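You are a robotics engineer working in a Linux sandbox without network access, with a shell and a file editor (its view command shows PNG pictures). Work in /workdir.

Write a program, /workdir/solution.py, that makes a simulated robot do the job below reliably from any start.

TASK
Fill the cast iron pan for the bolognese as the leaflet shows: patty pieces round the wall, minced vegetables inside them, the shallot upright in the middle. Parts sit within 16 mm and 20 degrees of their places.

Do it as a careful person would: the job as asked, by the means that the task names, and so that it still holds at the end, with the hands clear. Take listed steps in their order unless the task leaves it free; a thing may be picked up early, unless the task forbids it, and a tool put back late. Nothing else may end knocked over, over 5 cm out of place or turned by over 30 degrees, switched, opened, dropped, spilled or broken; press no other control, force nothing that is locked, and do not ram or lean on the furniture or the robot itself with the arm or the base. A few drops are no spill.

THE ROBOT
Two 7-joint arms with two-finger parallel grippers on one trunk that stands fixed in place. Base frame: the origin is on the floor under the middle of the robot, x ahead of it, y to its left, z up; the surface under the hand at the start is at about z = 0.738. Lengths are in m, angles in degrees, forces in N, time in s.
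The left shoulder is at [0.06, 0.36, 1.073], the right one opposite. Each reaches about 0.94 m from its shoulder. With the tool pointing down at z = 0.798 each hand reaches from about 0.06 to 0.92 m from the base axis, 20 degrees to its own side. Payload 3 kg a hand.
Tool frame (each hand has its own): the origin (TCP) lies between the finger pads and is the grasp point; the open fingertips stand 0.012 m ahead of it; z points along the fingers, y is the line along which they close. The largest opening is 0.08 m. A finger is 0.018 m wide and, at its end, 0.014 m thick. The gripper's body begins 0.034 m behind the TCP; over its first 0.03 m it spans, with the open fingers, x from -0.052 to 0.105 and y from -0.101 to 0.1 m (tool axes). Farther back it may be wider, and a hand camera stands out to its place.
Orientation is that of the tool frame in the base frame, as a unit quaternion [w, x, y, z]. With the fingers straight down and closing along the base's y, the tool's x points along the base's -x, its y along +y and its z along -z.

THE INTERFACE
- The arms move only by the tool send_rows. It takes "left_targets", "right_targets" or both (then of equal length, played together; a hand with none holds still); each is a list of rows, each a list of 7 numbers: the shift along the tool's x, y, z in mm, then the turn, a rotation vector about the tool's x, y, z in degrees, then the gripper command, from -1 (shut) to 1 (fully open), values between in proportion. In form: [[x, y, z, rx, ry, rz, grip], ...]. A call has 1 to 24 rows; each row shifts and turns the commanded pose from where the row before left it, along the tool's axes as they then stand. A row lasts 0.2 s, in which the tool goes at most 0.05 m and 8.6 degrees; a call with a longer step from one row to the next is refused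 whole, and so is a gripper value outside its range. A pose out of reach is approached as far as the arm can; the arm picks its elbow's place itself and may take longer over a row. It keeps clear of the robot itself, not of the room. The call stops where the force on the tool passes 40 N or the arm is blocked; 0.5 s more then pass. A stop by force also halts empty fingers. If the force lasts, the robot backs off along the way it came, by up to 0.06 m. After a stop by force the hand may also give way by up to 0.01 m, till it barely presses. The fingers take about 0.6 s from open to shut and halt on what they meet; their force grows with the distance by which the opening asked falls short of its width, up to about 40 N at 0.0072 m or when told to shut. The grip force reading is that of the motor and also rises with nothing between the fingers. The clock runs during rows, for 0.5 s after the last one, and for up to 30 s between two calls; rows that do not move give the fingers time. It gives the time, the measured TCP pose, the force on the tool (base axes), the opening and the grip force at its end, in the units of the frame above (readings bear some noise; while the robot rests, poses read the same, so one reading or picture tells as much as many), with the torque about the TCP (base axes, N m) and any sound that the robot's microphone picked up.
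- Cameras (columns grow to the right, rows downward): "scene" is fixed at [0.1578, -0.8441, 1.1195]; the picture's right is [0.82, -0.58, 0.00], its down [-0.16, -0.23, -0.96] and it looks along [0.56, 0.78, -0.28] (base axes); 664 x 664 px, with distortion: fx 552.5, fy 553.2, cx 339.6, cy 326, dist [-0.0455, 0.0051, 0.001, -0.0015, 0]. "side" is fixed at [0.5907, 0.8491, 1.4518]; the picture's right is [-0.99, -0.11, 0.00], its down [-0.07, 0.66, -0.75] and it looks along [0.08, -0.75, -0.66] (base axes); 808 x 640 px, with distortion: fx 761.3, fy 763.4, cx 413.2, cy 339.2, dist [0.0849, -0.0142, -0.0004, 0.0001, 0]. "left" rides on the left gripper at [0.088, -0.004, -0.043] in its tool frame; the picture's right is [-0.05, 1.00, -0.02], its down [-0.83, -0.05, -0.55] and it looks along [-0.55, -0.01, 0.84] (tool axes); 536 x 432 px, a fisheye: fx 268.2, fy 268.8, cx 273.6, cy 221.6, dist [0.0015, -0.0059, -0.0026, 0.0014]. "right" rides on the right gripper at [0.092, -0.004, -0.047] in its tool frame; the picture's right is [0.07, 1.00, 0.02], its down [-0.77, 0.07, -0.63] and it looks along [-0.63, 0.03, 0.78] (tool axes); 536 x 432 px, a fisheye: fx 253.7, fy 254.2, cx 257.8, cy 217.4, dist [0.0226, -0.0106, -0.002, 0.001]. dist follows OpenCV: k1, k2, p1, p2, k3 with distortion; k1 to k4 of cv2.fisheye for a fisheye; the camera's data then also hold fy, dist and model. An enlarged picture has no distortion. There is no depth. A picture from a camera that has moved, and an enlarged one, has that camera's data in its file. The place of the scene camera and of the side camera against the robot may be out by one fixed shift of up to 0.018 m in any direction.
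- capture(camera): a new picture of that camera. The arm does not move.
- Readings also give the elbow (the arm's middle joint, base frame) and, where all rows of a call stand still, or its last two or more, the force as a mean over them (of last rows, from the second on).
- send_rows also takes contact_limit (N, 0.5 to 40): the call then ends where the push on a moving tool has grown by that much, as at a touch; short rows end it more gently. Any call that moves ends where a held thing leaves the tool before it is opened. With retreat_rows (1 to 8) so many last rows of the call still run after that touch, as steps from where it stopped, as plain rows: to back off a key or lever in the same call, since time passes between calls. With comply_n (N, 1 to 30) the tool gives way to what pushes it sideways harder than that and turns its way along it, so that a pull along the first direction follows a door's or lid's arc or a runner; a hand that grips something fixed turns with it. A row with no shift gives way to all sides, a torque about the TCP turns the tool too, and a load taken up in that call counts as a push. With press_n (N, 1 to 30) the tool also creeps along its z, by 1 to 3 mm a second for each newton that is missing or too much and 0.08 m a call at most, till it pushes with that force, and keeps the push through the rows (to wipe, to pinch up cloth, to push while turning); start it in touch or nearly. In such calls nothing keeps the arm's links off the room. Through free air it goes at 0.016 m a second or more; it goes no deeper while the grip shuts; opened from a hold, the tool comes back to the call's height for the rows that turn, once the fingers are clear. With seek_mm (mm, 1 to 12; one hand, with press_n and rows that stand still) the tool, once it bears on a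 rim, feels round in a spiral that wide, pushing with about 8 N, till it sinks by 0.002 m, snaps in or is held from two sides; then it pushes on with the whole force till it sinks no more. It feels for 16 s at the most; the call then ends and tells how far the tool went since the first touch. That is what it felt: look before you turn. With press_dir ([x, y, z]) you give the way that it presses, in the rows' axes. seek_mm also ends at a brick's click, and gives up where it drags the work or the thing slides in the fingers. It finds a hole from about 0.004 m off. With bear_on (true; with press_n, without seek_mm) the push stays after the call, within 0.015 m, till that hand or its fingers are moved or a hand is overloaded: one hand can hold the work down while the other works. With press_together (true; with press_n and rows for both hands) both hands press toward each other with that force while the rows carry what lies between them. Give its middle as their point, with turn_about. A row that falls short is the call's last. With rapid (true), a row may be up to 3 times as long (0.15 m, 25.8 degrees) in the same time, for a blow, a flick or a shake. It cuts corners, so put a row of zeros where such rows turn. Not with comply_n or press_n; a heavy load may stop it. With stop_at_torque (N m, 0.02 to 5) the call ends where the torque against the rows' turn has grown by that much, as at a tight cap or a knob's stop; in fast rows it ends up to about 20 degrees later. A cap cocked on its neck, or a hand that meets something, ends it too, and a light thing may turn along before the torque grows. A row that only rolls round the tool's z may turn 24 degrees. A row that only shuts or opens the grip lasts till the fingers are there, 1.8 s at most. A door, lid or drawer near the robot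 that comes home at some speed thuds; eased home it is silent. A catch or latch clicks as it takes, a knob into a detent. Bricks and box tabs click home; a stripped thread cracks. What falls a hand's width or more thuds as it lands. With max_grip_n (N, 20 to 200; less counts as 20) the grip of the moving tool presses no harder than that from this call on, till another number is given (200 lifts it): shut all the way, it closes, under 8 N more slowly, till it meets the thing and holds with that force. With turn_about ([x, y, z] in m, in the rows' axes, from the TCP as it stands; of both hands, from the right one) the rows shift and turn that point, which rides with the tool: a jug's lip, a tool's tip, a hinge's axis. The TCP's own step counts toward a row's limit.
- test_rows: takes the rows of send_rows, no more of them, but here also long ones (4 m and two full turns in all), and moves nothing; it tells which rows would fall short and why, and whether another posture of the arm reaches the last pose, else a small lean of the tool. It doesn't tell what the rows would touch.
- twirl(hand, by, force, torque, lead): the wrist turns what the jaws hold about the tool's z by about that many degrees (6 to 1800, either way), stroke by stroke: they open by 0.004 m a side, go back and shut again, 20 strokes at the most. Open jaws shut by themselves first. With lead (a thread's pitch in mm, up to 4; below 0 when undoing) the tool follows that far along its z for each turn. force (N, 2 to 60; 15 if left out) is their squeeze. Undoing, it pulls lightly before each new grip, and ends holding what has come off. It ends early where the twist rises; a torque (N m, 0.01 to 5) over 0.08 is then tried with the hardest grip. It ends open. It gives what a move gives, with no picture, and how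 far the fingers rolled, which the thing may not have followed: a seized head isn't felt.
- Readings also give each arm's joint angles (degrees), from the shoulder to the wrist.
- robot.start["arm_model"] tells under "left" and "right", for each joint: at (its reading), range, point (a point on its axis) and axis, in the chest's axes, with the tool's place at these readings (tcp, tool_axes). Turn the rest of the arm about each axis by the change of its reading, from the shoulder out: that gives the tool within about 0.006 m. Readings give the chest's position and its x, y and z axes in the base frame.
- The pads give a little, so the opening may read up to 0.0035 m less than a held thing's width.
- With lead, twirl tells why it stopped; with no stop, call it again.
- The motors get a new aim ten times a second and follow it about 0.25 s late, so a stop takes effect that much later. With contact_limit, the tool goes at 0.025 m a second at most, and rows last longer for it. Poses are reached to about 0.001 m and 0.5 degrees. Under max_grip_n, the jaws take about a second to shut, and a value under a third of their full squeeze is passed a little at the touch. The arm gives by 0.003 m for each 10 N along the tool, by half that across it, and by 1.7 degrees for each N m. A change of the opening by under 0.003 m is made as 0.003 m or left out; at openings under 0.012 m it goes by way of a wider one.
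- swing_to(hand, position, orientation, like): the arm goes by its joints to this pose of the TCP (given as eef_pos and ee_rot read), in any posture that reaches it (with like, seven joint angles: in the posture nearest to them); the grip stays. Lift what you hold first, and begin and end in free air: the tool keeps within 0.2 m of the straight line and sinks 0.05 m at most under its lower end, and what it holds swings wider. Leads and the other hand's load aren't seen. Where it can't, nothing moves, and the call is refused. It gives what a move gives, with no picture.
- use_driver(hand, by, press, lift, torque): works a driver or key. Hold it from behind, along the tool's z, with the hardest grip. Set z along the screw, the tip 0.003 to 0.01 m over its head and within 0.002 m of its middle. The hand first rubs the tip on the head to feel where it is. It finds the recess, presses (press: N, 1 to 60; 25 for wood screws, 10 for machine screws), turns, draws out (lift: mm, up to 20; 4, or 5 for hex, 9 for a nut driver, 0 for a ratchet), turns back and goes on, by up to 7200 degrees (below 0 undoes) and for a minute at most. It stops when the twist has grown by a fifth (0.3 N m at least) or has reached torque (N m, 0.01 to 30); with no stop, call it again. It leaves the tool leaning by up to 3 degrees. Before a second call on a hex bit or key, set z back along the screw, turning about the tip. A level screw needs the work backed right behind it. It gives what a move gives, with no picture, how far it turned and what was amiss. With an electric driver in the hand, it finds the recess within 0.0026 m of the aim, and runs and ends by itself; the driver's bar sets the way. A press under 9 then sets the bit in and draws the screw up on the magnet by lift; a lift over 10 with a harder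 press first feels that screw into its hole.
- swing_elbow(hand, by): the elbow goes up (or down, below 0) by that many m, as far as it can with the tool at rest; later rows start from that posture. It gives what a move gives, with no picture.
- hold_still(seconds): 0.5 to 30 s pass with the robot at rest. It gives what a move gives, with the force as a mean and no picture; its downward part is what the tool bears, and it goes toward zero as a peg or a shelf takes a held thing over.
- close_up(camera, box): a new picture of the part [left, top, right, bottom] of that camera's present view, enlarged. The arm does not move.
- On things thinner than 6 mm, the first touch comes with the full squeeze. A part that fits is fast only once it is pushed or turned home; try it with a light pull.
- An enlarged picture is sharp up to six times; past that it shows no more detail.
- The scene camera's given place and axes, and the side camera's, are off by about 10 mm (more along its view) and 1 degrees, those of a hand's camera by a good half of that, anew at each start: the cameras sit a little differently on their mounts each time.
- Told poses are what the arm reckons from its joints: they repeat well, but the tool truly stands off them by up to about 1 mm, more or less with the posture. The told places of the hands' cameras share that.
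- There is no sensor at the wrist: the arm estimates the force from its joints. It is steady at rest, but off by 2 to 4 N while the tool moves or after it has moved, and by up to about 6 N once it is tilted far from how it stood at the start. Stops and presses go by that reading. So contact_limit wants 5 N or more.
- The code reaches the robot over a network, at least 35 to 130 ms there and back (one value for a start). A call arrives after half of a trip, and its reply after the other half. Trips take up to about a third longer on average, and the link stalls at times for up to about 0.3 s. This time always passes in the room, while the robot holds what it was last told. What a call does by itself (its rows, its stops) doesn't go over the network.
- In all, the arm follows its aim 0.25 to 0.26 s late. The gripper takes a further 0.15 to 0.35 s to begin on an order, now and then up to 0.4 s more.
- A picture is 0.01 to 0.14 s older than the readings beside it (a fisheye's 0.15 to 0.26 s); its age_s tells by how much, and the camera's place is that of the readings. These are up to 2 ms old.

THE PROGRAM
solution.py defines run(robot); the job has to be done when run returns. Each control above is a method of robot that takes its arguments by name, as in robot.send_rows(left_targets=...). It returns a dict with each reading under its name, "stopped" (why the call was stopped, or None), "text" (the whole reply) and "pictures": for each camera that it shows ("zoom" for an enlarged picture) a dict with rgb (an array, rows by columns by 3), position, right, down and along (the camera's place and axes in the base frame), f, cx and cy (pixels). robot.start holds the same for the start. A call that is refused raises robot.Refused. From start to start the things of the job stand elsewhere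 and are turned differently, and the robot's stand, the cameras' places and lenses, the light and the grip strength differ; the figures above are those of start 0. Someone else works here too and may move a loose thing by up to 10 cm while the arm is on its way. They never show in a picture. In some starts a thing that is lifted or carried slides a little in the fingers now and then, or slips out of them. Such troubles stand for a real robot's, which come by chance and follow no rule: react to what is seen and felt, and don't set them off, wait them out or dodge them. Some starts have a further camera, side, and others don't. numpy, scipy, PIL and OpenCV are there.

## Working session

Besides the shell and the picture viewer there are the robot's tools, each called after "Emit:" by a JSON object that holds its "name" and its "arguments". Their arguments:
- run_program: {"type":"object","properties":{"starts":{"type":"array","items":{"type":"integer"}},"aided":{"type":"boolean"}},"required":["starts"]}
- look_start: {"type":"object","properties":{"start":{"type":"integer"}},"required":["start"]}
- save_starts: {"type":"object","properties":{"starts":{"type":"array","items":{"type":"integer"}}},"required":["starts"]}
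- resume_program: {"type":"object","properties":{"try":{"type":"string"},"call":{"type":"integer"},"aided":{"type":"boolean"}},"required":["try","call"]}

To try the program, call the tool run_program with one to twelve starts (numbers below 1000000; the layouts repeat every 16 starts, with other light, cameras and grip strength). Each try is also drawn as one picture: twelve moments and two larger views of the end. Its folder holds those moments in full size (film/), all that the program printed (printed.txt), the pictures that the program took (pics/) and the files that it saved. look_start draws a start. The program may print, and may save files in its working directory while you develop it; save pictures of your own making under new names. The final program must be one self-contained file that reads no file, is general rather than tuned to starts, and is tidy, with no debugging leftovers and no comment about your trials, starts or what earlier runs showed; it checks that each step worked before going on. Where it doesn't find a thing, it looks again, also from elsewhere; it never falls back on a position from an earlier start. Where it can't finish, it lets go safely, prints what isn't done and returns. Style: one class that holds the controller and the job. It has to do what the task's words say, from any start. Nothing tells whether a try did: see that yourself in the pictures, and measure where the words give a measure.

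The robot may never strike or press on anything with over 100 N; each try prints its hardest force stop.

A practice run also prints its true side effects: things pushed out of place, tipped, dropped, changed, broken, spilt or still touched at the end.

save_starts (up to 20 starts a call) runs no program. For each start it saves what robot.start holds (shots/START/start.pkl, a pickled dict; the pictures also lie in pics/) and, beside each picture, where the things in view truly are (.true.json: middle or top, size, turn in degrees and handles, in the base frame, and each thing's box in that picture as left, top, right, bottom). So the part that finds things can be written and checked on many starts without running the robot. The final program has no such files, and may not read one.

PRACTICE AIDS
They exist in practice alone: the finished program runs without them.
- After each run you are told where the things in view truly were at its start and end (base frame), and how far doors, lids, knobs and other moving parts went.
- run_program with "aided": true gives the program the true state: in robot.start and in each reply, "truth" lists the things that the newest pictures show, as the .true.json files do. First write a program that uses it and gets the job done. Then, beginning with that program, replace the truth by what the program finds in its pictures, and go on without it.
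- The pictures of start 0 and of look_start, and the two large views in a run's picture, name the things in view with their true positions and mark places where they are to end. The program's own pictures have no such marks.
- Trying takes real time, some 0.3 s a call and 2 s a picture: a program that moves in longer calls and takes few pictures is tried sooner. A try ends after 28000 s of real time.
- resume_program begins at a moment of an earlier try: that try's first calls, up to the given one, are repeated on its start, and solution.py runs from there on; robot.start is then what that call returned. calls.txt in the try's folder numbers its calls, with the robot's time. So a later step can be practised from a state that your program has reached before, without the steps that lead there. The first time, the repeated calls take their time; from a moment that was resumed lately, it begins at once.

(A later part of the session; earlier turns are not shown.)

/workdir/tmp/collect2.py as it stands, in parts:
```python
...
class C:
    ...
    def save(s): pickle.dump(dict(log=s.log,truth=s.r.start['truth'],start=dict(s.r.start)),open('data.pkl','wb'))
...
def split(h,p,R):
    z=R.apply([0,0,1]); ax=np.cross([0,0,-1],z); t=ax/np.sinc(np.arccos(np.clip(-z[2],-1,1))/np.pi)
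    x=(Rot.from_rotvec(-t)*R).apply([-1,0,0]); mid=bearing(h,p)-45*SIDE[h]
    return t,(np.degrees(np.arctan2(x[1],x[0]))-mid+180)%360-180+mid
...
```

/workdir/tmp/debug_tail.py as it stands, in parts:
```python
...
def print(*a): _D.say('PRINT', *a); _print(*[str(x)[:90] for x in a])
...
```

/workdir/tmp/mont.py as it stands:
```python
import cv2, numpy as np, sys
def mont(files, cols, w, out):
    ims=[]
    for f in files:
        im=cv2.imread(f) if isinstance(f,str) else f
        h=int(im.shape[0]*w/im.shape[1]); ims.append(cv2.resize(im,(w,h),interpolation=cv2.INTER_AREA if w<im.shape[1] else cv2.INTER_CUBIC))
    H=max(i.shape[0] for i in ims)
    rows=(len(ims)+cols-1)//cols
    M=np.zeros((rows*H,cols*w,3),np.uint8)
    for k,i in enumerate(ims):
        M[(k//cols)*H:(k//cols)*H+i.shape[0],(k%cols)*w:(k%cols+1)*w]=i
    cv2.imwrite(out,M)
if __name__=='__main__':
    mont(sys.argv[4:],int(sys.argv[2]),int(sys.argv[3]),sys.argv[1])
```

```bash
cd /workdir; cat > tmp/t41.py <<'E'
import glob,re,numpy as np
rows=[]
for f in sorted(glob.glob('/workdir/runs/01[6789]*/log.txt')):
    kind=None
    for l in open(f):
        w=l.split()
        if w[1]=='TAKE': kind=w[3]; stop=0
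        if w[1]=='STOP' and 'held thing' in l: stop+=1
        if w[1]=='PINCH':
            W=float(w[2]); m=[(float(a.split(':')[0])-W,float(a.split(':')[1][:-1])) for a in w[3:-1] if a.endswith('m')]; s=stop
        if w[1]=='CARRY':
            c=[(float(a.split(':')[0])-W,a.split(':')[1]) for a in w[2:]]
            rows.append((f[-11:-8],kind,m,c,s))
for k in('patty','carrot','celery','onion','shallot'):
    R=[r for r in rows if r[1]==k]; F=np.array([r[2][0] for r in R]); L=np.array([r[2][-1] for r in R])
    print(k,len(R),'first F',np.percentile(F[:,1],[0,5,25,50,75,95,100]).round(1),'last F',np.percentile(L[:,1],[0,25,50,75,95,100]).round(1),'tries',np.bincount([len(r[2]) for r in R]))
for r in rows:
    if r[2][-1][1]<1.45 or (len(r[2])>1): print(r[0],r[1][:3],r[4],' '.join(f'{a:.1f}:{b}' for a,b in r[2]),'|',' '.join(f'{a:.1f}:{b}' for a,b in r[3]))
E
python3 tmp/t41.py | cut -c1-120 | awk 'NR<=5{print;next} {printf "%-78s%s", $0, (NR%2?"\n":"")}'
```

```text
patty 236 first F [0.1 0.8 1.5 1.9 2.5 3.2 4.1] last F [1.2 1.7 2.  2.5 3.2 4.1] tries [  0 200  34   2]
carrot 47 first F [0.2 0.5 0.8 1.  1.4 2.  2.9] last F [0.9 1.2 1.4 1.6 2.7 3. ] tries [ 0 24 20  1  1  0  1]
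celery 42 first F [0.3 0.5 0.8 1.  1.2 1.7 2.5] last F [0.9 1.1 1.3 1.6 1.9 2.5] tries [ 0 21 17  3  1]
onion 42 first F [0.5 0.6 0.8 1.1 1.3 2.  2.9] last F [1.  1.2 1.3 1.5 2.  2.9] tries [ 0 25 11  6]
shallot 21 first F [1.3 1.5 2.  2.5 2.7 3.4 3.6] last F [1.3 2.  2.5 2.7 3.4 3.6] tries [ 0 21]
208 pat 0 0.9:1.4 | 0.9:2.0 0.9:1.9                                           208 pat 0 0.5:1.3 | 0.5:1.5 0.5:1.6                                           
208 pat 0 0.8:1.2 0.5:2.1 | 0.5:2.1 0.5:2.1                                   208 pat 0 0.5:1.4 | 0.5:1.3 0.5:1.4                                           
208 oni 1 0.1:1.4 | 0.1:0.7 0.1:1.1m 0.1:0.8 0.1:1.1m                         208 cel 0 0.2:0.6 -0.4:1.1 | -0.4:0.9 -0.4:1.2m -0.4:1.4                      
208 oni 1 -0.1:1.3 | -0.1:1.2 -0.1:1.1 -0.1:1.2m                              209 pat 0 0.3:0.9 -0.2:1.5 | -0.2:1.3 -0.2:1.4                                
209 pat 0 0.5:1.0 0.0:2.1 | 0.0:2.1 0.0:1.3                                   209 pat 0 0.3:0.7 -0.2:1.2 | -0.2:1.0 -0.2:1.3m -0.2:1.3                      
209 pat 1 0.0:1.2 -0.2:1.6 | -0.2:2.1 -0.2:1.5                                209 cel 0 0.7:0.8 0.2:1.4 | 0.2:1.0 0.2:1.3m 0.2:1.6                          
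209 car 0 0.9:0.8 0.2:1.2 | 0.4:2.3 0.4:1.8                                   209 oni 0 -0.1:1.1 | -0.1:1.2 -0.1:0.9 -0.1:0.9m                              
209 car 1 0.2:1.1 | 0.2:1.7 0.2:1.5                                           209 cel 0 0.7:1.4 | 0.7:1.4 0.7:1.1 0.7:1.3m                                  
210 pat 0 0.8:1.4 | 0.8:1.4 0.8:1.2                                           210 pat 0 0.5:0.8 0.2:1.8 | 0.2:1.6 0.2:1.5                                   
210 pat 1 0.8:1.2 0.5:1.7 | 0.5:1.7 0.5:2.0                                   210 pat 0 0.5:0.8 -0.1:1.5 | -0.1:1.6 -0.1:1.6                                
210 cel 1 -0.1:1.2 | -0.1:1.3 -0.1:1.1 -0.1:1.1m                              210 car 0 0.6:0.9 | 0.6:1.6 0.6:1.1 0.6:1.0m                                  
210 car 1 0.6:0.7 -0.1:1.7 | -0.1:0.6 -0.1:1.1m -0.1:1.4                      210 oni 1 0.6:0.5 -0.1:1.3 | -0.1:1.0 -0.1:1.0m -0.1:0.9 -0.1:1.0m            
210 cel 0 0.6:0.9 | 0.6:0.6 0.6:0.9m 0.6:0.5 0.6:0.4m 0.6:0.3 0.6:0.8m        210 cel 0 0.6:0.8 -0.1:0.9 | -0.1:0.7 -0.1:0.7m -0.1:1.1 -0.1:0.7m            
210 oni 1 -0.1:1.2 | -0.1:0.7 -0.1:1.0m -0.1:1.4                              211 oni 0 0.3:1.0 | 0.3:1.0 0.3:1.2m 0.3:0.5 0.3:1.0m                         
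211 oni 0 0.0:1.4 | 0.0:1.3 0.0:1.6                                           211 car 0 0.0:1.4 | 0.0:0.9 0.0:1.2m 0.0:1.1 0.0:1.4m                         
212 pat 0 0.6:1.4 | 0.6:1.1 0.6:1.3m 0.6:1.4                                  212 cel 0 0.5:0.8 0.2:1.3 | 0.2:1.1 0.2:1.1m -0.2:1.1 -0.2:1.6m               
212 cel 0 0.2:0.9 | 0.2:1.7 0.2:1.3                                           212 car 0 0.9:0.8 0.2:1.5 | 0.2:1.1 0.2:1.3m 0.2:1.3                          
212 car 0 0.2:1.3 | 0.2:1.7 0.2:0.8 0.2:1.1m                                  212 oni 1 -0.2:1.3 | -0.2:1.7 -0.2:1.5                                        
212 oni 0 0.5:0.7 0.2:1.3 | 0.2:1.0 0.2:1.3m 0.2:1.4                          214 pat 0 0.8:0.9 0.4:1.6 | 0.4:1.1 0.4:1.5m 0.4:1.5                          
214 pat 0 0.8:1.3 | 0.8:1.4 0.8:1.9                                           214 pat 0 0.4:0.7 0.1:1.5 | 0.1:1.5 0.1:0.9 0.1:1.2m                          
214 oni 1 -0.1:1.3 | -0.1:0.8 -0.1:1.1m -0.1:1.4                              214 cel 1 0.3:1.1 | 0.3:1.0 0.3:0.9m 0.3:1.7                                  
214 car 1 -0.1:1.3 | -0.1:0.9 -0.1:1.2m -0.1:1.4                              214 cel 1 0.7:0.4 0.3:1.1 | 0.3:1.1 0.3:1.2m 0.3:1.4                          
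214 oni 2 1.4:0.6 0.7:0.8 0.3:1.2 | 0.3:0.8 0.3:1.2m 0.3:1.0 0.3:1.1m         214 car 2 0.3:0.8 -0.1:1.3 | -0.1:1.5 -0.1:1.3                                
214 car 0 0.3:1.2 | 0.3:1.1 0.3:1.2m 0.3:1.0 0.3:1.1m                         216 pat 0 0.4:1.0 0.2:2.1 | 0.2:2.1 0.2:2.2                                   
216 car 1 0.7:0.6 0.1:1.5 | 0.1:1.6 0.1:1.7                                   216 oni 0 0.5:1.2 | 0.5:1.1 0.5:1.4m 0.5:1.6                                  
216 cel 0 0.7:1.3 | 0.7:1.3 0.7:1.1 0.5:0.9m                                  216 cel 0 0.7:1.3 | 0.7:0.9 0.7:0.9m 0.7:1.2                                  
216 car 0 0.5:1.0 | 0.5:1.5 0.5:1.0 0.5:1.1m                                  217 pat 0 0.8:1.4 | 0.8:0.6 0.8:0.9m 0.8:1.1 0.8:0.9m                         
217 car 0 0.4:0.4 0.0:1.1 | 0.0:1.5 0.0:0.9 0.0:1.1m                          217 car 0 0.0:1.1 | 0.0:0.6 0.0:1.0m 0.0:0.9 0.0:0.8m                         
217 cel 0 0.8:1.1 | 0.8:1.4 0.8:1.6                                           217 oni 0 0.4:0.7 -0.4:1.5 | -0.4:1.7 -0.4:1.5                                
218 pat 0 1.0:1.1 0.6:1.2 0.2:1.7 | 0.2:2.1 0.2:1.9                           218 pat 0 6.5:0.1 0.6:1.2 0.2:1.5 | 0.2:1.5 0.2:1.2                           
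218 pat 0 0.6:0.7 0.2:1.5 | 0.2:1.8 0.2:2.1                                   218 pat 0 1.0:1.4 | 1.0:1.4 1.0:1.1 1.0:1.1m                                  
218 pat 0 0.6:0.7 0.2:1.3 | 0.2:1.7 0.2:1.6                                   218 pat 0 0.6:1.1 0.2:1.4 | 0.2:1.9 0.2:2.0                                   
218 pat 0 6.5:0.1 1.0:1.6 | 1.0:1.4 1.0:1.5                                   218 pat 0 0.6:1.1 0.2:1.5 | 0.2:1.2 0.2:1.8                                   
218 oni 0 0.7:1.4 | 0.7:1.2 0.7:1.0 0.7:1.3m                                  218 car 0 0.3:0.7 -0.1:1.1 | -0.1:1.3 -0.1:1.3                                
218 oni 0 0.7:1.4 | 0.7:1.4 0.7:0.9 0.7:1.0m                                  218 cel 0 0.7:1.2 | 0.7:1.6 0.7:1.3                                           
218 cel 0 0.7:1.0 | 0.7:1.1 0.7:0.7m 0.7:1.3                                  219 car 0 0.6:0.9 | 0.6:0.6 0.6:1.0m 0.6:0.9 0.6:0.9m                         
219 cel 0 0.4:1.0 | 0.4:0.5 0.4:0.7m 0.4:1.1 0.4:0.7m                         219 car 0 0.9:1.4 | 0.9:1.9 0.9:1.4                                           
219 oni 1 0.1:0.8 -0.4:1.1 | -0.4:0.8 -0.4:0.9m -0.4:1.5                      219 oni 0 0.7:1.0 | 0.7:1.3 0.6:1.1 0.7:1.0m                                  
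219 cel 1 0.4:0.5 0.0:1.1 | -0.1:0.9 0.0:1.3m -0.1:1.0 -0.1:1.2m              220 pat 0 0.4:1.2 -0.1:1.8 | -0.1:2.2 -0.1:2.2                                
220 pat 0 0.2:1.2 | 0.2:0.7 0.2:1.1m 0.2:0.9 0.2:1.1m                         220 pat 0 0.8:1.1 0.4:1.6 | 0.4:2.4 0.4:1.5                                   
220 cel 1 0.2:0.8 -0.3:1.4 | -0.3:1.1 -0.3:1.3m -0.3:1.9                      220 car 1 0.7:0.6 0.0:1.2 | 0.0:0.9 0.0:1.1m 0.0:1.5                          
220 oni 0 0.4:1.1 | 0.4:1.5 0.4:1.5                                           220 cel 2 0.2:0.8 -0.3:1.5 | -0.3:1.4 -0.3:2.0                                
220 car 0 0.4:0.7 0.0:1.0 | 0.0:0.9 0.0:0.9m 0.0:1.5                          220 oni 0 0.7:1.1 | 0.7:0.8 0.7:0.8m 0.7:0.2 0.7:0.8m                         
222 car 0 0.1:1.1 | 0.1:0.8 0.1:0.9m 0.1:1.2                                  222 oni 0 -0.1:1.1 | -0.1:0.7 -0.1:0.7m -0.1:0.2 -0.1:0.7m                    
222 cel 0 0.1:1.1 | 0.1:0.4 0.1:0.6m 0.1:1.0 0.1:1.0m                         222 car 0 -0.3:1.2 | -0.3:1.1 -0.3:0.7m -0.3:0.9 -0.3:1.0m                    
224 car 1 0.2:0.9 -0.5:1.1 -0.6:0.5 -1.4:1.0 -2.2:0.9 -2.9:1.6 | -2.9:1.8 -2.9:1.3224 oni 0 0.6:1.2 | 0.6:1.4 0.6:0.9 0.6:1.0m                                  
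224 cel 0 0.4:1.0 -0.2:1.3 | -0.2:2.2 -0.2:1.3                                224 car 1 3.0:1.1 1.0:3.0 | 1.0:2.7 1.0:3.1                                   
225 pat 0 0.6:0.9 0.3:1.9 | 0.3:1.0 0.3:1.4m 0.3:1.8                          225 pat 0 0.3:1.4 | 0.3:1.1 0.3:1.3m 0.3:1.6                                  
229 oni 1 0.6:1.1 0.0:1.5 | 0.0:1.0 0.0:1.3m 0.0:2.0                          229 car 1 0.7:0.2 -0.8:2.5 | -0.8:1.0 -0.8:1.5m -0.8:1.5                      
229 cel 1 0.5:0.8 -0.2:1.6 | -0.2:1.5 -0.2:1.7                                229 cel 1 0.7:0.8 0.2:1.2 | 0.2:1.0 0.2:1.2m 0.2:1.8                          
229 oni 0 0.7:0.8 0.0:1.3 | 0.0:1.0 0.0:1.1m 0.0:1.0 0.0:1.2m                 230 oni 1 0.1:0.9 -0.3:1.4 | -0.3:1.3 -0.3:1.9                                
230 car 0 0.7:0.8 0.4:1.2 | 0.4:1.2 0.4:1.5                                   230 cel 1 0.2:1.2 | 0.2:1.3 0.2:1.5                                           
230 oni 1 0.6:0.8 -0.1:1.0 -0.4:1.2 | -0.4:1.4 -0.4:0.8 -0.4:1.2m             230 car 1 0.4:1.0 0.1:1.7 | 0.1:1.3 0.1:1.9                                   
230 car 0 1.1:1.0 0.6:1.4 | 0.6:1.0 0.6:0.8m 0.6:0.9 0.6:1.0m                 230 sha 0 1.1:1.3 | 1.1:1.1 1.1:1.5m 1.1:1.6                                  
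231 pat 0 0.5:0.9 0.1:2.2 | 0.1:1.6 0.1:2.1                                   231 pat 1 0.3:0.2 -0.7:3.1 | -0.7:2.9 -0.7:3.3                                
231 pat 0 0.5:1.2 | 0.5:1.3 0.5:1.3                                           231 pat 0 0.5:1.1 -0.1:1.3 | -0.1:1.6 -0.1:1.2                                
231 cel 1 0.3:0.9 -0.3:1.3 | -0.3:0.8 -0.3:1.2m -0.3:0.7 -0.3:1.2m            231 oni 0 0.4:0.8 -0.3:1.2 | -0.3:1.4 -0.3:1.1 -0.3:1.3m                      
231 car 0 0.7:1.4 | 0.7:1.7 0.7:1.8                                           231 cel 2 0.6:0.9 -0.1:1.1 -0.8:1.1 -1.2:1.9 | -1.2:1.7 -1.2:1.3              
231 car 0 0.0:0.8 -0.6:1.4 | -0.6:1.9 -0.6:1.0 -0.6:1.3m                      232 pat 0 0.0:1.0 -0.3:1.7 | -0.3:1.8 -0.3:2.2                                
232 pat 0 0.6:1.1 0.3:2.1 | 0.3:1.9 0.3:1.9                                   232 pat 0 0.0:1.1 -0.3:2.1 | -0.3:1.9 -0.3:1.8                                
232 pat 0 0.6:1.1 0.0:1.3 | 0.0:1.3 0.0:1.6                                   232 car 0 0.7:0.9 0.1:1.3 | 0.1:1.1 0.1:1.0m 0.1:0.7 0.1:1.1m                 
232 cel 0 0.4:1.2 | 0.4:1.2 0.4:1.5                                           232 car 0 0.4:1.3 | 0.4:1.5 0.4:1.3                                           
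232 oni 0 0.7:0.8 0.1:1.4 | 0.1:1.1 0.1:1.3m 0.1:1.4                          232 cel 0 0.7:0.7 0.1:1.5 | 0.1:1.7 0.1:1.4                                   
232 oni 0 0.1:0.8 -0.4:1.0 -1.0:1.7 | -1.0:1.5 -1.0:1.8                       234 pat 0 0.1:1.3 | 0.1:1.2 0.1:0.6 0.1:1.2m                                  
234 pat 0 0.1:0.8 -0.4:1.5 | -0.4:1.9 -0.4:2.2                                234 pat 0 0.1:0.8 -0.4:1.8 | -0.4:2.1 -0.4:2.2                                
234 pat 0 -0.1:1.3 | -0.1:0.9 -0.1:1.1m -0.1:1.1 -0.1:1.5m                    234 pat 0 0.6:0.8 0.1:1.4 | 0.1:1.7 0.1:1.8                                   
234 pat 0 0.4:1.2 | 0.4:1.3 0.4:1.6                                           234 pat 0 0.1:1.0 -0.4:1.9 | -0.4:1.9 -0.4:1.8                                
234 car 0 -0.1:0.8 -0.6:1.8 | -0.6:1.3 -0.6:1.4                               234 oni 0 -0.1:1.1 -0.6:1.3 | -0.6:1.7 -0.6:1.7                               
234 cel 0 -0.1:0.8 -0.6:1.3 | -0.6:0.8 -0.6:1.3m -0.6:1.4                     234 oni 0 -0.1:1.3 | -0.1:1.6 -0.1:1.2                                        
234 cel 0 0.1:1.0 -0.4:1.2 | -0.4:1.6 -0.4:1.2                                237 pat 0 0.8:0.6 0.1:1.7 | 0.1:0.6 0.1:1.1m 0.1:1.3                          
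237 car 0 1.0:0.5 0.7:1.8 | 1.0:1.7 1.0:2.1                                   237 oni 1 0.4:0.7 0.0:1.1 -0.3:1.5 | -0.3:1.6 -0.3:1.3                        
237 car 0 0.7:0.8 0.0:1.3 | 0.0:1.1 0.0:1.0m 0.0:0.9 0.0:1.0m                 237 cel 1 0.0:0.7 -0.6:0.9 -1.0:1.6 | -1.0:1.6 -1.0:1.3                       
237 cel 2 0.4:0.8 0.0:1.1 -0.3:1.3 | -0.3:1.7 -0.3:1.4                        237 oni 1 0.4:1.2 | 0.4:1.2 0.4:1.2                                           
238 pat 0 0.6:1.2 | 0.6:0.8 0.6:1.1m 0.6:1.3                                  238 car 0 0.3:1.2 | 0.3:0.7 0.3:1.2m 0.3:1.2                                  
238 oni 0 0.0:1.2 | 0.0:1.9 0.0:1.9                                           238 oni 1 0.3:0.9 -0.1:1.8 | -0.1:1.3 -0.1:1.7                                
238 car 0 0.3:0.8 -0.3:1.5 | -0.3:1.8 -0.3:2.0                                238 cel 1 0.3:1.0 -0.1:1.9 | -0.1:1.5 -0.1:1.6                                
238 cel 0 0.1:1.3 | 0.1:0.8 0.1:1.1m 0.1:0.9 0.1:1.0m                         239 pat 0 1.0:1.4 | 1.0:1.3 1.0:0.5 1.0:1.1m                                  
239 pat 0 0.4:1.1 0.2:1.6 | 0.2:1.3 0.2:1.6                                   239 pat 0 1.0:1.0 0.7:1.7 | 0.7:1.4 0.7:2.0                                   
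239 pat 0 0.8:0.8 0.5:1.4 | 0.5:1.4 0.5:1.9                                   239 car 1 0.7:0.7 0.3:0.7 -0.3:1.1 -0.7:1.4 | -0.7:1.2 -0.7:1.1 -0.7:1.2m     
239 cel 1 0.7:0.3 -0.5:1.6 | -0.5:1.8 -0.5:1.5                                239 car 0 0.9:0.8 0.6:1.1 0.9:2.8 | 0.9:2.2 0.9:2.1                           
239 cel 2 0.6:1.1 0.1:1.0 -0.3:1.6 | -0.3:1.2 -0.3:1.0 -0.3:1.5m              239 oni 2 0.9:0.7 0.4:1.0 0.0:1.3 | 0.0:1.4 0.0:1.7                           
239 oni 2 0.7:0.5 0.3:1.0 -0.2:1.4 | -0.2:0.5 -0.2:1.3m -0.2:1.0 -0.2:1.3m    241 pat 0 0.8:1.3 | 0.8:1.7 0.8:1.6                                           
```

```bash
cd /workdir; ls runs/018_start211/film | head -20; ls shots/3/pics shots/1/pics | head -30; python3 -c "
from PIL import Image
import glob
fs=[sorted(glob.glob('runs/018_start211/film/*'))[9]]+glob.glob('shots/3/pics/*scene.png')+glob.glob('shots/1/pics/*scene.png')
ims=[Image.open(f).convert('RGB') for f in fs]; ims=[i.resize((int(i.width*500/i.height),500)) for i in ims]
W=Image.new('RGB',(sum(i.width for i in ims),500));x=0
for i in ims: W.paste(i,(x,0));x+=i.width
W.save('tmp/a.png');print(fs,W.size)"
```

```text
00_0s.png
01_39s.png
02_81s.png
03_137s.png
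04_198s.png
05_276s.png
06_385s.png
07_531s.png
08_734s.png
09_864s.png
10_1009s.png
11_1143s.png
shots/1/pics:
000_left.json
000_left.png
000_left.true.json
000_right.json
000_right.png
000_right.true.json
000_scene.json
000_scene.png
000_scene.true.json
000_side.json
000_side.png
000_side.true.json

shots/3/pics:
000_left.json
000_left.png
000_left.true.json
000_right.json
000_right.png
000_right.true.json
000_scene.json
000_scene.png
000_scene.true.json
000_side.json
000_side.png
000_side.true.json
['runs/018_start211/film/09_864s.png', 'shots/3/pics/000_scene.png', 'shots/1/pics/000_scene.png'] (1800, 500)
```

View /workdir/tmp/a.png

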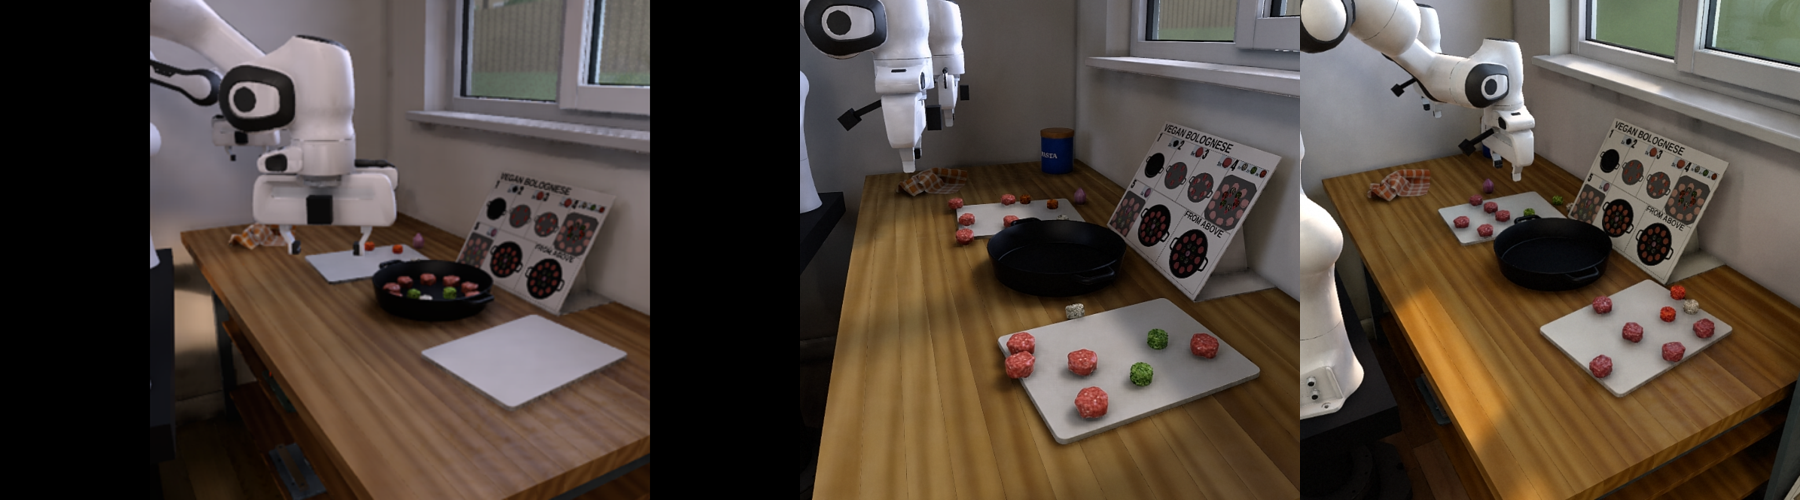

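```bash
cd /workdir; n=$(grep -n 'did not get down' runs/019_start237/log.txt | cut -d: -f1); sed -n "$((n-5)),$((n+12))p" runs/019_start237/log.txt | sed 's/the force on the tool.*got//' | cut -c1-200; grep -h 'TAKE.*0.47[0-9] *0.22' runs/019_start237/log.txt; grep -h PRINT runs/019_start2{24,29,30,31,32,34,37,38,39}/log.txt | cut -d' ' -f3- | sort | uniq -c; cat tmp/ed.py; cat tmp/t18.py
```

```text
[306] LOOK d20 F 0.5s pa(0.599,0.010 z3.3 t2 D1.3) pa(0.670,-0.158 z3.8 t3 D1.4) pa(0.710,0.019 z3.7 t2 D1.5)
[315] LOOK d21 N 0.2s pa(0.618,-0.430 z8.8 t3 D1.0) pa(0.650,-0.480 z8.9 t2 D1.0) pa(0.576,-0.496 z8.9 t5 D1.2)
[315] TAKE right patty [ 0.618 -0.43   0.753] t0 -> [ 0.754 -0.082  0.748] cost 3.9 slack 12 lean 6/6 rise 9.5/10.5
[324] STOP right stopped in row 8 (right hand):  [0.6175, -0.4295, 0.7725] [-0.6, 0.3, 1.9]
[324] CREEP [-0.2  0.  32.3] [-0.3  0.2  9.7] 0.1 [-0.6, 0.3, 1.9]
[328] PRINT Trying again: the fingers did not get down beside the patty
[337] LOOK d23 N 0.5s pa(0.576,-0.497 z9.7 t3 D1.1) pa(0.650,-0.480 z9.1 t3 D1.1) pa(0.618,-0.431 z9.3 t5 D1.1)
[337] TAKE right patty [ 0.576 -0.497  0.753] t0 -> [ 0.754 -0.082  0.748] cost 4.6 slack 12 lean 6/6 rise 9.5/10.5
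[345] CREEP [-0.6 -0.2 33.4] [0.6 0.2 0.3] 0.2 [2.5, -1.3, 1.4]
[350] STOP right stopped in row 1 (right hand): the held thing left the tool; the commanded pose is now the measured one [0.5763, -0.4969, 0.7631] [2.4, -1.4, 1.4]
[355] PINCH 36.2 44.9:0.0 41.9:0.1 38.9:0.1 37.0:2.3 37.0:2.3m True
[367] CREEP [-0.7 -0.7 27.5] [-0.  -0.3 -0. ] 0.2 [1.1, -0.2, 1.9]
[371] CARRY 37.0:1.9 37.0:1.7
[378] LOOK d26 F 0.7s pa(0.669,-0.157 z5.2 t3 D1.4) pa(0.709,0.019 z4.3 t5 D1.4) pa(0.597,0.009 z3.6 t7 D1.4) pa(0.752,-0.083 z4.0 t4 D1.5)
[387] LOOK d27 N 0.2s pa(0.649,-0.479 z9.0 t3 D1.2) pa(0.617,-0.431 z9.1 t2 D1.2)
[387] TAKE right patty [ 0.649 -0.479  0.753] t0 -> [ 0.576 -0.099  0.748] cost 3.5 slack 12 lean 6/6 rise 9.5/10.5
[396] CREEP [-0.1 -0.1 33. ] [ 0.4 -0.1  0.5] 0.4 [2.2, 1.6, 3.5]
[404] PINCH 36.2 44.9:0.0 41.9:0.1 38.9:0.1 36.6:1.4 36.6:1.6m True
[601] TAKE left patty [0.479 0.225 0.743] t0 -> [0.653 0.032 0.748] cost 7.5 slack 12 lean 12/12 rise 9.5/10.5
      9 The pan is filled.
      1 Trying again: no piece can be brought to an open place
      1 Trying again: the fingers did not get down beside the patty
      3 Trying again: the patty is no longer where it was seen
def sub(f,a,b,n=1):
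    s=open(f).read(); assert s.count(a)>=1,(f,a); open(f,'w').write(s.replace(a,b))
A,B,C,D,E_,F=[f'/workdir/parts/{x}.py' for x in('a_head','b_motion','c_vision','d_pieces','e_room','f_job')]
T='/workdir/tmp/debug_tail.py'
from off import *
ims=[]
for a in sys.argv[1:]:
    run,n=a.split(':'); o=rep(run,int(n)); sc=o.scan(); t=time.time(); ps=o.find_pieces(sc,o.white[o.hand]); print(a,'N' if sc.step<0.0007 else 'F',len(ps),brief([p for p in ps if len(ps)<5 or p.raw[1]>14 or p.kind=='shallot']))
    im=draw(o,sc,ps); b=o.find_board(sc.plans[0])
    if b is not None:
        pl=sc.plans[0]; r=pl.points-pl.eye; P=pl.eye+r*(o.table+0.01-pl.eye[2])/r[...,2:]; im[abs((P[...,:2]@b[:,:2].T+b[:,2]).max(-1))<0.0006]=(0,0,255)
    for p in ps:
        c,_=o.contour(sc.plans[0],p)
        if c is not None: cv2.polylines(im,[c.astype(np.int32)],True,(0,255,0),1)
    cv2.putText(im,a,(4,16),0,0.55,(0,0,255),2); ims.append(im)
mont(ims,min(4,len(ims)),370,'a.png')
```

```bash
cd /workdir; cat parts/d_pieces.py; cat tmp/off.py
```

```text
    # ---------------------------------------------------------------- food

    def outline(self, kind):
        return OUTLINES[kind] * self.pan.radius

    def size(self, kind):
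        """Radius and half height."""
        return self.outline(kind).max(0)

    def surface(self, piece):
        """Points on rings round a piece."""
        radii, heights = self.outline(piece.kind)[1:-1].T[..., None, None]
        ring = Rotation.from_rotvec(tilting(piece.axis)).apply(heading(np.arange(0, 360, 20.0)))
        return (piece.middle + radii * ring + heights * piece.axis).reshape(-1, 3)

    def depth_outside(self, piece, points):
        """About how far these points lie outside a piece."""
        outline = self.outline(piece.kind)
        normals = unit(np.diff(outline, axis=0)) @ [[0, -1], [1, 0]]
        along = (points - piece.middle) @ piece.axis
        across = np.linalg.norm(points - piece.middle - along[:, None] * piece.axis, axis=1)
        return (np.c_[across, along] @ normals.T - dot(outline[1:], normals)).max(1)

    def overlaps(self, piece, others):
        return any(self.depth_outside(other, piece.middle[None])[0] < 0.006 for other in others)

    def in_pan(self, piece):
        return apart(piece.middle, self.pan.middle) < self.pan.radius

    def over_floor(self, piece):
        """Height of a piece's lowest point over the pan, the table or a board."""
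        levels = self.table + np.array([PAN_BOTTOM] if self.in_pan(piece) else [0, BOARD_TOP])
        return min(self.surface(piece)[:, 2].min() - levels, key=abs)

    def silhouette(self, plan, piece):
        mask = np.zeros(plan.seen.shape, np.uint8)
        pixels = np.round(self.on_plan(plan, self.surface(piece))).astype(np.int32)
        return cv2.fillConvexPoly(mask, cv2.convexHull(pixels), 1) > 0

    def in_view(self, scan, piece):
        for plan in scan.plans:
            pixels = self.on_plan(plan, self.surface(piece)).astype(int)
            if (pixels.min() < 4 or pixels.max() >= len(plan.seen) - 4
                    or plan.seen[pixels[:, 1], pixels[:, 0]].mean() < 0.97
                    or self.sight_room(piece.middle, plan.eye) < 0.008):
                return False
        return True

    def describe(self, plan, white):
        """Give each pixel its chromaticity and a bin of colour and roughness."""
        plan.rgb = plan.rgb / white
        plan.chroma = self.chroma(blur(plan.rgb, 1.2))
        grey = plan.rgb.mean(-1)
        roughness = blur(abs(blur(grey, 0.8) - blur(grey, 2)), 1.5) / grey.mean()
        bins = np.dstack([(plan.chroma + (0.6, 1.6)) / (0.06, 0.08),
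                          2.5 * np.log(roughness + 1e-6) + 14]).astype(int)
        plan.bins = np.ravel_multi_index(np.moveaxis(bins, -1, 0), (32, 30, 12), mode="clip")

    def contour(self, plan, piece):
        """Edge pixels of what looks like the inside of a supposed piece, and how it stands out."""
        mm = 0.001 / plan.step
        mask = self.silhouette(plan, piece)
        left, top, width, height = cv2.boundingRect(mask.astype(np.uint8))
        corner = np.maximum(np.array([left, top]) - round(12 * mm), 0)
        window = np.s_[corner[1]:top + height + round(12 * mm),
                       corner[0]:left + width + round(12 * mm)]
        mask, bins = mask[window], plan.bins[window]
        core, around = grown(mask, -2 * mm), ~grown(mask, 3 * mm)

        def share(region):
            counts = np.bincount(bins[region], minlength=32 * 30 * 12) / (region.sum() + 1)
            return gaussian_filter(counts.reshape(32, 30, 12), 0.8).ravel()[bins] + 1e-7

        odds = blur(1 / (1 + share(around) / share(core)), mm)
        alike = (odds > 0.5) & grown(mask, 6 * mm) | grown(mask, -8 * mm)
        alike = grown(grown(alike, -6 * mm), 6 * mm).astype(np.uint8)
        edges, _ = cv2.findContours(alike, cv2.RETR_EXTERNAL, cv2.CHAIN_APPROX_SIMPLE)
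        if not (edges and core.any() and around.any()):
            return None, 0.0
        contrast = odds[core].mean() - odds[around & grown(mask, 8 * mm)].mean()
        return max(edges, key=cv2.contourArea)[:, 0] + corner, contrast

    def excess_mm(self, plan, piece, contour):
        """How far a piece reaches beyond a contour, all round.

        Contours come out too wide against the dark iron, and for the onion, which stands out
        by its roughness alone.
        """
        spokes = heading(np.arange(0, 360, 15.0))[:, :2].T
        reach = (self.on_plan(plan, self.surface(piece)) @ spokes).max(0)
        excess = 1000 * plan.step * (reach - (contour @ spokes).max(0))
        halo = (1, 2.5) if self.in_pan(piece) else (0, 2 * (piece.kind == "onion"))
        return excess + np.clip(-excess.mean(), *halo)

    @staticmethod
    def colour_misfit(kind, chroma):
        hue, saturation = bearing(chroma), np.linalg.norm(chroma, axis=-1)
        hues, saturations = COLOURS[kind]
        return (abs(hue - np.clip(hue, *hues)) / 10
                + 4 * abs(np.log((np.clip(saturation, *saturations) + 0.1) / (saturation + 0.1))))

    def fit_piece(self, scan, piece):
        """Fit a supposed piece to the stereo points and to its contour in both views."""

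        def shifted(x):
            sideways = Rotation.from_rotvec(tilting(piece.axis)).apply([*x[3:], 0])
            return Record(kind=piece.kind, middle=piece.middle + x[:3] / 1000,
                          axis=unit(piece.axis + sideways / 20), doubt=np.inf)

        def misfits_mm(x):
            guess = shifted(x)
            return ([self.excess_mm(plan, guess, edge) for plan, edge in zip(scan.plans, contours)]
                    + [1000 * self.depth_outside(guess, points), 0.1 * x])

        for tolerance in (3.0, 1.5, 1.0):
            contours, contrasts = zip(*(self.contour(plan, piece) for plan in scan.plans))
            if min(contrasts) < 0.2:
                return shifted(np.zeros(5))
            core = grown(self.silhouette(scan.plans[0], piece), -0.002 / scan.step)
            stride = core.sum() // 150 + 1
            points = scan.points[core & scan.sure][::stride]
            piece = shifted(least_squares(lambda x: np.concatenate(misfits_mm(x)), np.zeros(5),
                                          loss="cauchy", f_scale=tolerance, x_scale=5.0,
                                          max_nfev=8).x)
        *edges, depths, _ = (np.minimum(abs(part), 4) for part in misfits_mm(np.zeros(5)))
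        piece.doubt = (np.mean(edges) + 0.5 * depths.sum() / (len(depths) + 1)
                       + 4 * max(0, 0.8 - np.mean(contrasts))
                       + self.colour_misfit(piece.kind, np.median(scan.plans[0].chroma[core], 0))
                       + 200 * max(0, self.table - 0.006 - self.surface(piece)[:, 2].min()))
        if piece.kind != "shallot":
            piece.doubt += (6 * max(0, 0.45 - np.sum(depths < 2.5) * stride / core.sum())
                            + np.clip(250 * abs(self.over_floor(piece)) - 1, 0, 1.2))
            piece.axis *= np.copysign(1, piece.axis[2])
        piece.doubt += 0.3 * (tilt(piece.axis) > 40) + 2 * (tilt(piece.axis) > 135)
        return piece

    def identify(self, scan, patch):
        """The piece that best explains what shows in this patch of the first view, if any."""
        plan = scan.plans[0]
        points = scan.points[patch & scan.raised]
        kinds = [kind for kind in COLOURS
                 if np.percentile(self.colour_misfit(kind, plan.chroma[patch]), 30) < 1]
        best = Record(doubt=np.inf)
        for axis in (UP, *heading(np.arange(30, 360, 60.0))):
            for kind in kinds:
                radius, half = self.size(kind)
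                if kind == "shallot":
                    middle = plan.points[patch].mean(0)
                elif len(points) > 10 and axis[1] >= 0:
                    middle = np.median(points, 0) - (half if axis[2] else radius) * UP
                else:
                    continue
                piece = self.fit_piece(scan, Record(kind=kind, middle=middle, axis=axis))
                best = min(best, piece, key=lambda fit: fit.doubt)
            if not 1.7 < best.doubt < 5.5:
                break
        return best if best.doubt < 3.2 and self.in_view(scan, best) else None

    def settle(self, piece, others):
        """Stand a piece flat, if it nearly does or if nothing could hold it up at a slant."""
        gap = self.over_floor(Record(kind=piece.kind, middle=piece.middle, axis=UP))
        surface = self.surface(piece)
        room = np.minimum(self.off_food(surface, others), self.off_pan(surface)).min()
        unpropped = self.in_pan(piece) and room > 0.003 and gap < 0.0035
        lumpy = piece.kind == "patty" and abs(gap) < 0.0022
        if tilt(piece.axis) < (40 if lumpy or unpropped else 11 * (abs(gap) < 0.0055)):
            piece.middle, piece.axis = piece.middle - gap * UP, UP

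    def find_pieces(self, scan, white):
        """All the food that a scan shows: the known pieces anew, then whatever else stands out."""
        for plan in scan.plans:
            self.describe(plan, white)
        plan = scan.plans[0]
        height = scan.points[..., 2] - self.table
        scan.raised = scan.sure & (height > 0.016) & (height < 0.07) & ~self.fixed(scan.points)
        red, blue = np.moveaxis(plan.chroma, -1, 0)
        purple = (red > 0.25) & (blue > 0) & plan.seen & ~self.fixed(plan.points)
        light = blur(plan.rgb.max(-1), 2)
        iron = ((light < 0.26 * np.percentile(light, 97))
                & (apart(plan.points, self.pan.middle) < self.pan.radius))
        promise = blur((scan.raised | purple) & ~iron, 0.007 / scan.step)
        hidden = [piece for piece in self.pieces if not self.in_view(scan, piece)]
        fits = [self.fit_piece(scan, piece) for piece in self.pieces if piece not in hidden]
        fits = [piece for piece in fits if piece.doubt < 3.2 and tilt(piece.axis) < 40]
        known = list(fits)
        for piece in [piece for piece in fits if piece.doubt < 2.3] + hidden:
            promise[grown(self.silhouette(plan, piece), 0.005 / scan.step)] = 0
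        while promise.max() > 0.35:
            distance = apart(plan.points, plan.points.reshape(-1, 3)[promise.argmax()])
            promise[distance < 0.016] = 0
            piece = self.identify(scan, distance < 0.011)
            if piece:
                fits.append(piece)
                promise[grown(self.silhouette(plan, piece), 0.005 / scan.step)] = 0
        pieces = []
        for piece in sorted(fits, key=lambda fit: fit.doubt - 0.5 * (fit in known)):
            if not self.overlaps(piece, pieces + (hidden if piece.doubt > 2 else [])):
                pieces.append(piece)
        for piece in pieces:
            self.settle(piece, [other for other in pieces + hidden if other is not piece])
        return pieces

    def find_board(self, plan):
        """Lines round as much of a white board as a plan view shows; None if there is none."""
        warmth, light = plan.chroma @ (1, -1), plan.rgb.mean(-1)
        white = ((warmth < 0.35) & plan.seen & ~self.fixed(plan.points)
                 & (apart(plan.points, self.pan.middle) > self.pan.radius + 0.02))
        for piece in self.pieces:
            white &= ~grown(self.silhouette(plan, piece), 4)
        if white.any():
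            white &= warmth < np.average(warmth[white], weights=light[white] ** 4 + 1) + 0.13
        white = grown(grown(white, -0.008 / plan.step), 0.008 / plan.step)
        if not white.any():
            return None
        labels = cv2.connectedComponents(white.astype(np.uint8))[1]
        rays = plan.points[labels == np.bincount(labels[white], light[white]).argmax()] - plan.eye
        top = plan.eye + rays * (self.table + BOARD_TOP - plan.eye[2]) / rays[:, 2:]
        return ConvexHull(top[:, :2]).equations
import pickle,sys,numpy as np,cv2,glob,time
sys.path.insert(0,'/workdir/tmp')
from mont import mont
np.set_printoptions(suppress=True,precision=2,linewidth=170)
exec(''.join(open(f).read() for f in sorted(glob.glob('/workdir/parts/*.py'))))
def load(s): return pickle.load(open(glob.glob(f'/workdir/runs/01[56]_start{s}/data.pkl')[0],'rb'))
FIX=pickle.load(open('/workdir/tmp/fix.pkl','rb'))
class Off(PanFiller):
    def __init__(s,n):
        s.d=load(n); PanFiller.__init__(s,Record(start=s.d['start'])); s.T=s.d['truth']; t=s.T[0]; s.table=t['centre'][2]-t['size'][2]/2
        s.true_pan=Record(middle=np.array(t['centre'])*FLAT,radius=min(t['size'][:2])/2,angle=t['yaw']); s.pan=s.true_pan
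        for h in SIDE: s.mount_error[h]=FIX[n,h]
    def views(s,tag,h=None,margin=0.004):
        out=[]
        for l in s.d['log']:
            if l['tag']==tag and h in(None,l['hand']): s.state=l['state']; s.h=l['hand']; out.append(s.hand_view(l['hand'],l['pic'],margin))
        return out
    if not hasattr(PanFiller,'pose'):
        def pose(s,h): q=s.state[h+'_ee_rot']; return np.array(s.state[h+'_eef_pos']),Rotation.from_quat([*q[1:],q[0]])
        def opening(s,h): return s.state[h+'_gripper_width']
        def hand_boxes(s,w): return np.array([[(0,w/2+0.007,0.003),(0.009,0.007,0.0095)],[(0,w/2+0.0105,-0.0115),(0.0105,0.0105,0.005)],[(0,w/2+0.013,-0.027),(0.0105,0.013,0.0105)]])
def show(rgb): return (255*np.clip(rgb[...,::-1]/np.percentile(rgb,99.5),0,1)**0.8).astype(np.uint8).copy()
CORN={160:(262,113,477,146),161:(335,164,567,163),162:(274,176,490,176),163:(305,130,515,112),164:(218,135,442,133),165:(238,161,447,132),166:(300,128,512,133),167:(268,170,475,178),168:(305,131,522,158),169:(240,130,468,122),170:(308,140,520,166),171:(250,150,474,122)}
def leaf(o,n):
    if n>171: o.leaflet=Record(**pickle.load(open('/workdir/tmp/leaf.pkl','rb'))[n]); return
    c=np.array(CORN[n]).reshape(2,2); P=np.c_[1.15-c[:,1]*0.002+0.012,0.7-c[:,0]*0.002,[o.table]*2]
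    a=unit(P[0]-P[1]); back=np.cross(a,UP); sl=0.5*back+0.866*UP
    o.leaflet=Record(foot=P.mean(0),axes=np.array([a,sl,0.5*UP-0.866*back]),half=apart(*P)/2)
def scan_of(o,tag,X,half=0.09,step=0.0006):
    vs=o.views(tag)
    if not vs: return None
    vs=vs[-2:] if len(vs)<5 else [vs[-4],vs[-1]]
    return o.stereo(vs,np.array([X[0],X[1],o.table+0.025]),half,step)
def whites(o):
    for h in SIDE:
        vs=o.views('cal',h); o.white[h]=o.white_of([o.plan_view(v,o.pan.middle+(0,0.34*SIDE[h],o.table+0.01),0.15,0.002) for v in vs[1:3]])
def draw(o,scan,ps):
    im=show(scan.plans[0].rgb)
    for p in ps:
        px=o.on_plan(scan.plans[0],o.surface(p)).astype(np.int32); cv2.polylines(im,[cv2.convexHull(px)],True,(255,0,0),1)
        cv2.putText(im,f'{p.kind[:2]}{p.doubt:.1f}/{tilt(p.axis):.0f}',tuple(px.min(0).tolist()),0,0.45,(0,0,0),1)
    return im
def rec(x):
    if isinstance(x,dict): return Record(**{k:(v.astype(np.float32) if k=='rgb' else v) for k,v in x.items()})
    return [rec(a) for a in x] if isinstance(x,list) else x
class Rep(PanFiller):
    def __init__(s,f):
        d=s.d=pickle.load(open(f,'rb')); s.state=d['state']; s.table=d['table']; s.white=d['white']; s.setbacks=0; s.chance=np.random.default_rng(0); s.board=None; s.fresh=[]
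        for k in('pan','leaflet','pieces','views','view','piece','table_end'): setattr(s,k,rec(d.get(k)))
        if not s.table_end and s.pan: s.table_end=Record(point=s.pan.middle+(0,-0.62,0),outward=heading(-90.))
        s.hand=d['hand']
    def scan(s): return s.stereo(s.views,s.d['middle'],s.d['half'],s.d['step'])
    def settle(s,p,o):
        p.raw=(round(1000*(p.middle[2]-s.table-s.size(p.kind)[1]),1),round(float(tilt(p.axis)))); PanFiller.settle(s,p,o)
def rep(run,n): return Rep(glob.glob(f'/workdir/runs/*{run}/d{n:03d}_*.pkl')[-1])
def brief(f): return ' '.join(f"{p.kind[:2]}({p.middle[0]:.3f},{p.middle[1]:.3f} z{p.raw[0]} t{p.raw[1]} D{p.doubt:.1f})" for p in f)
```

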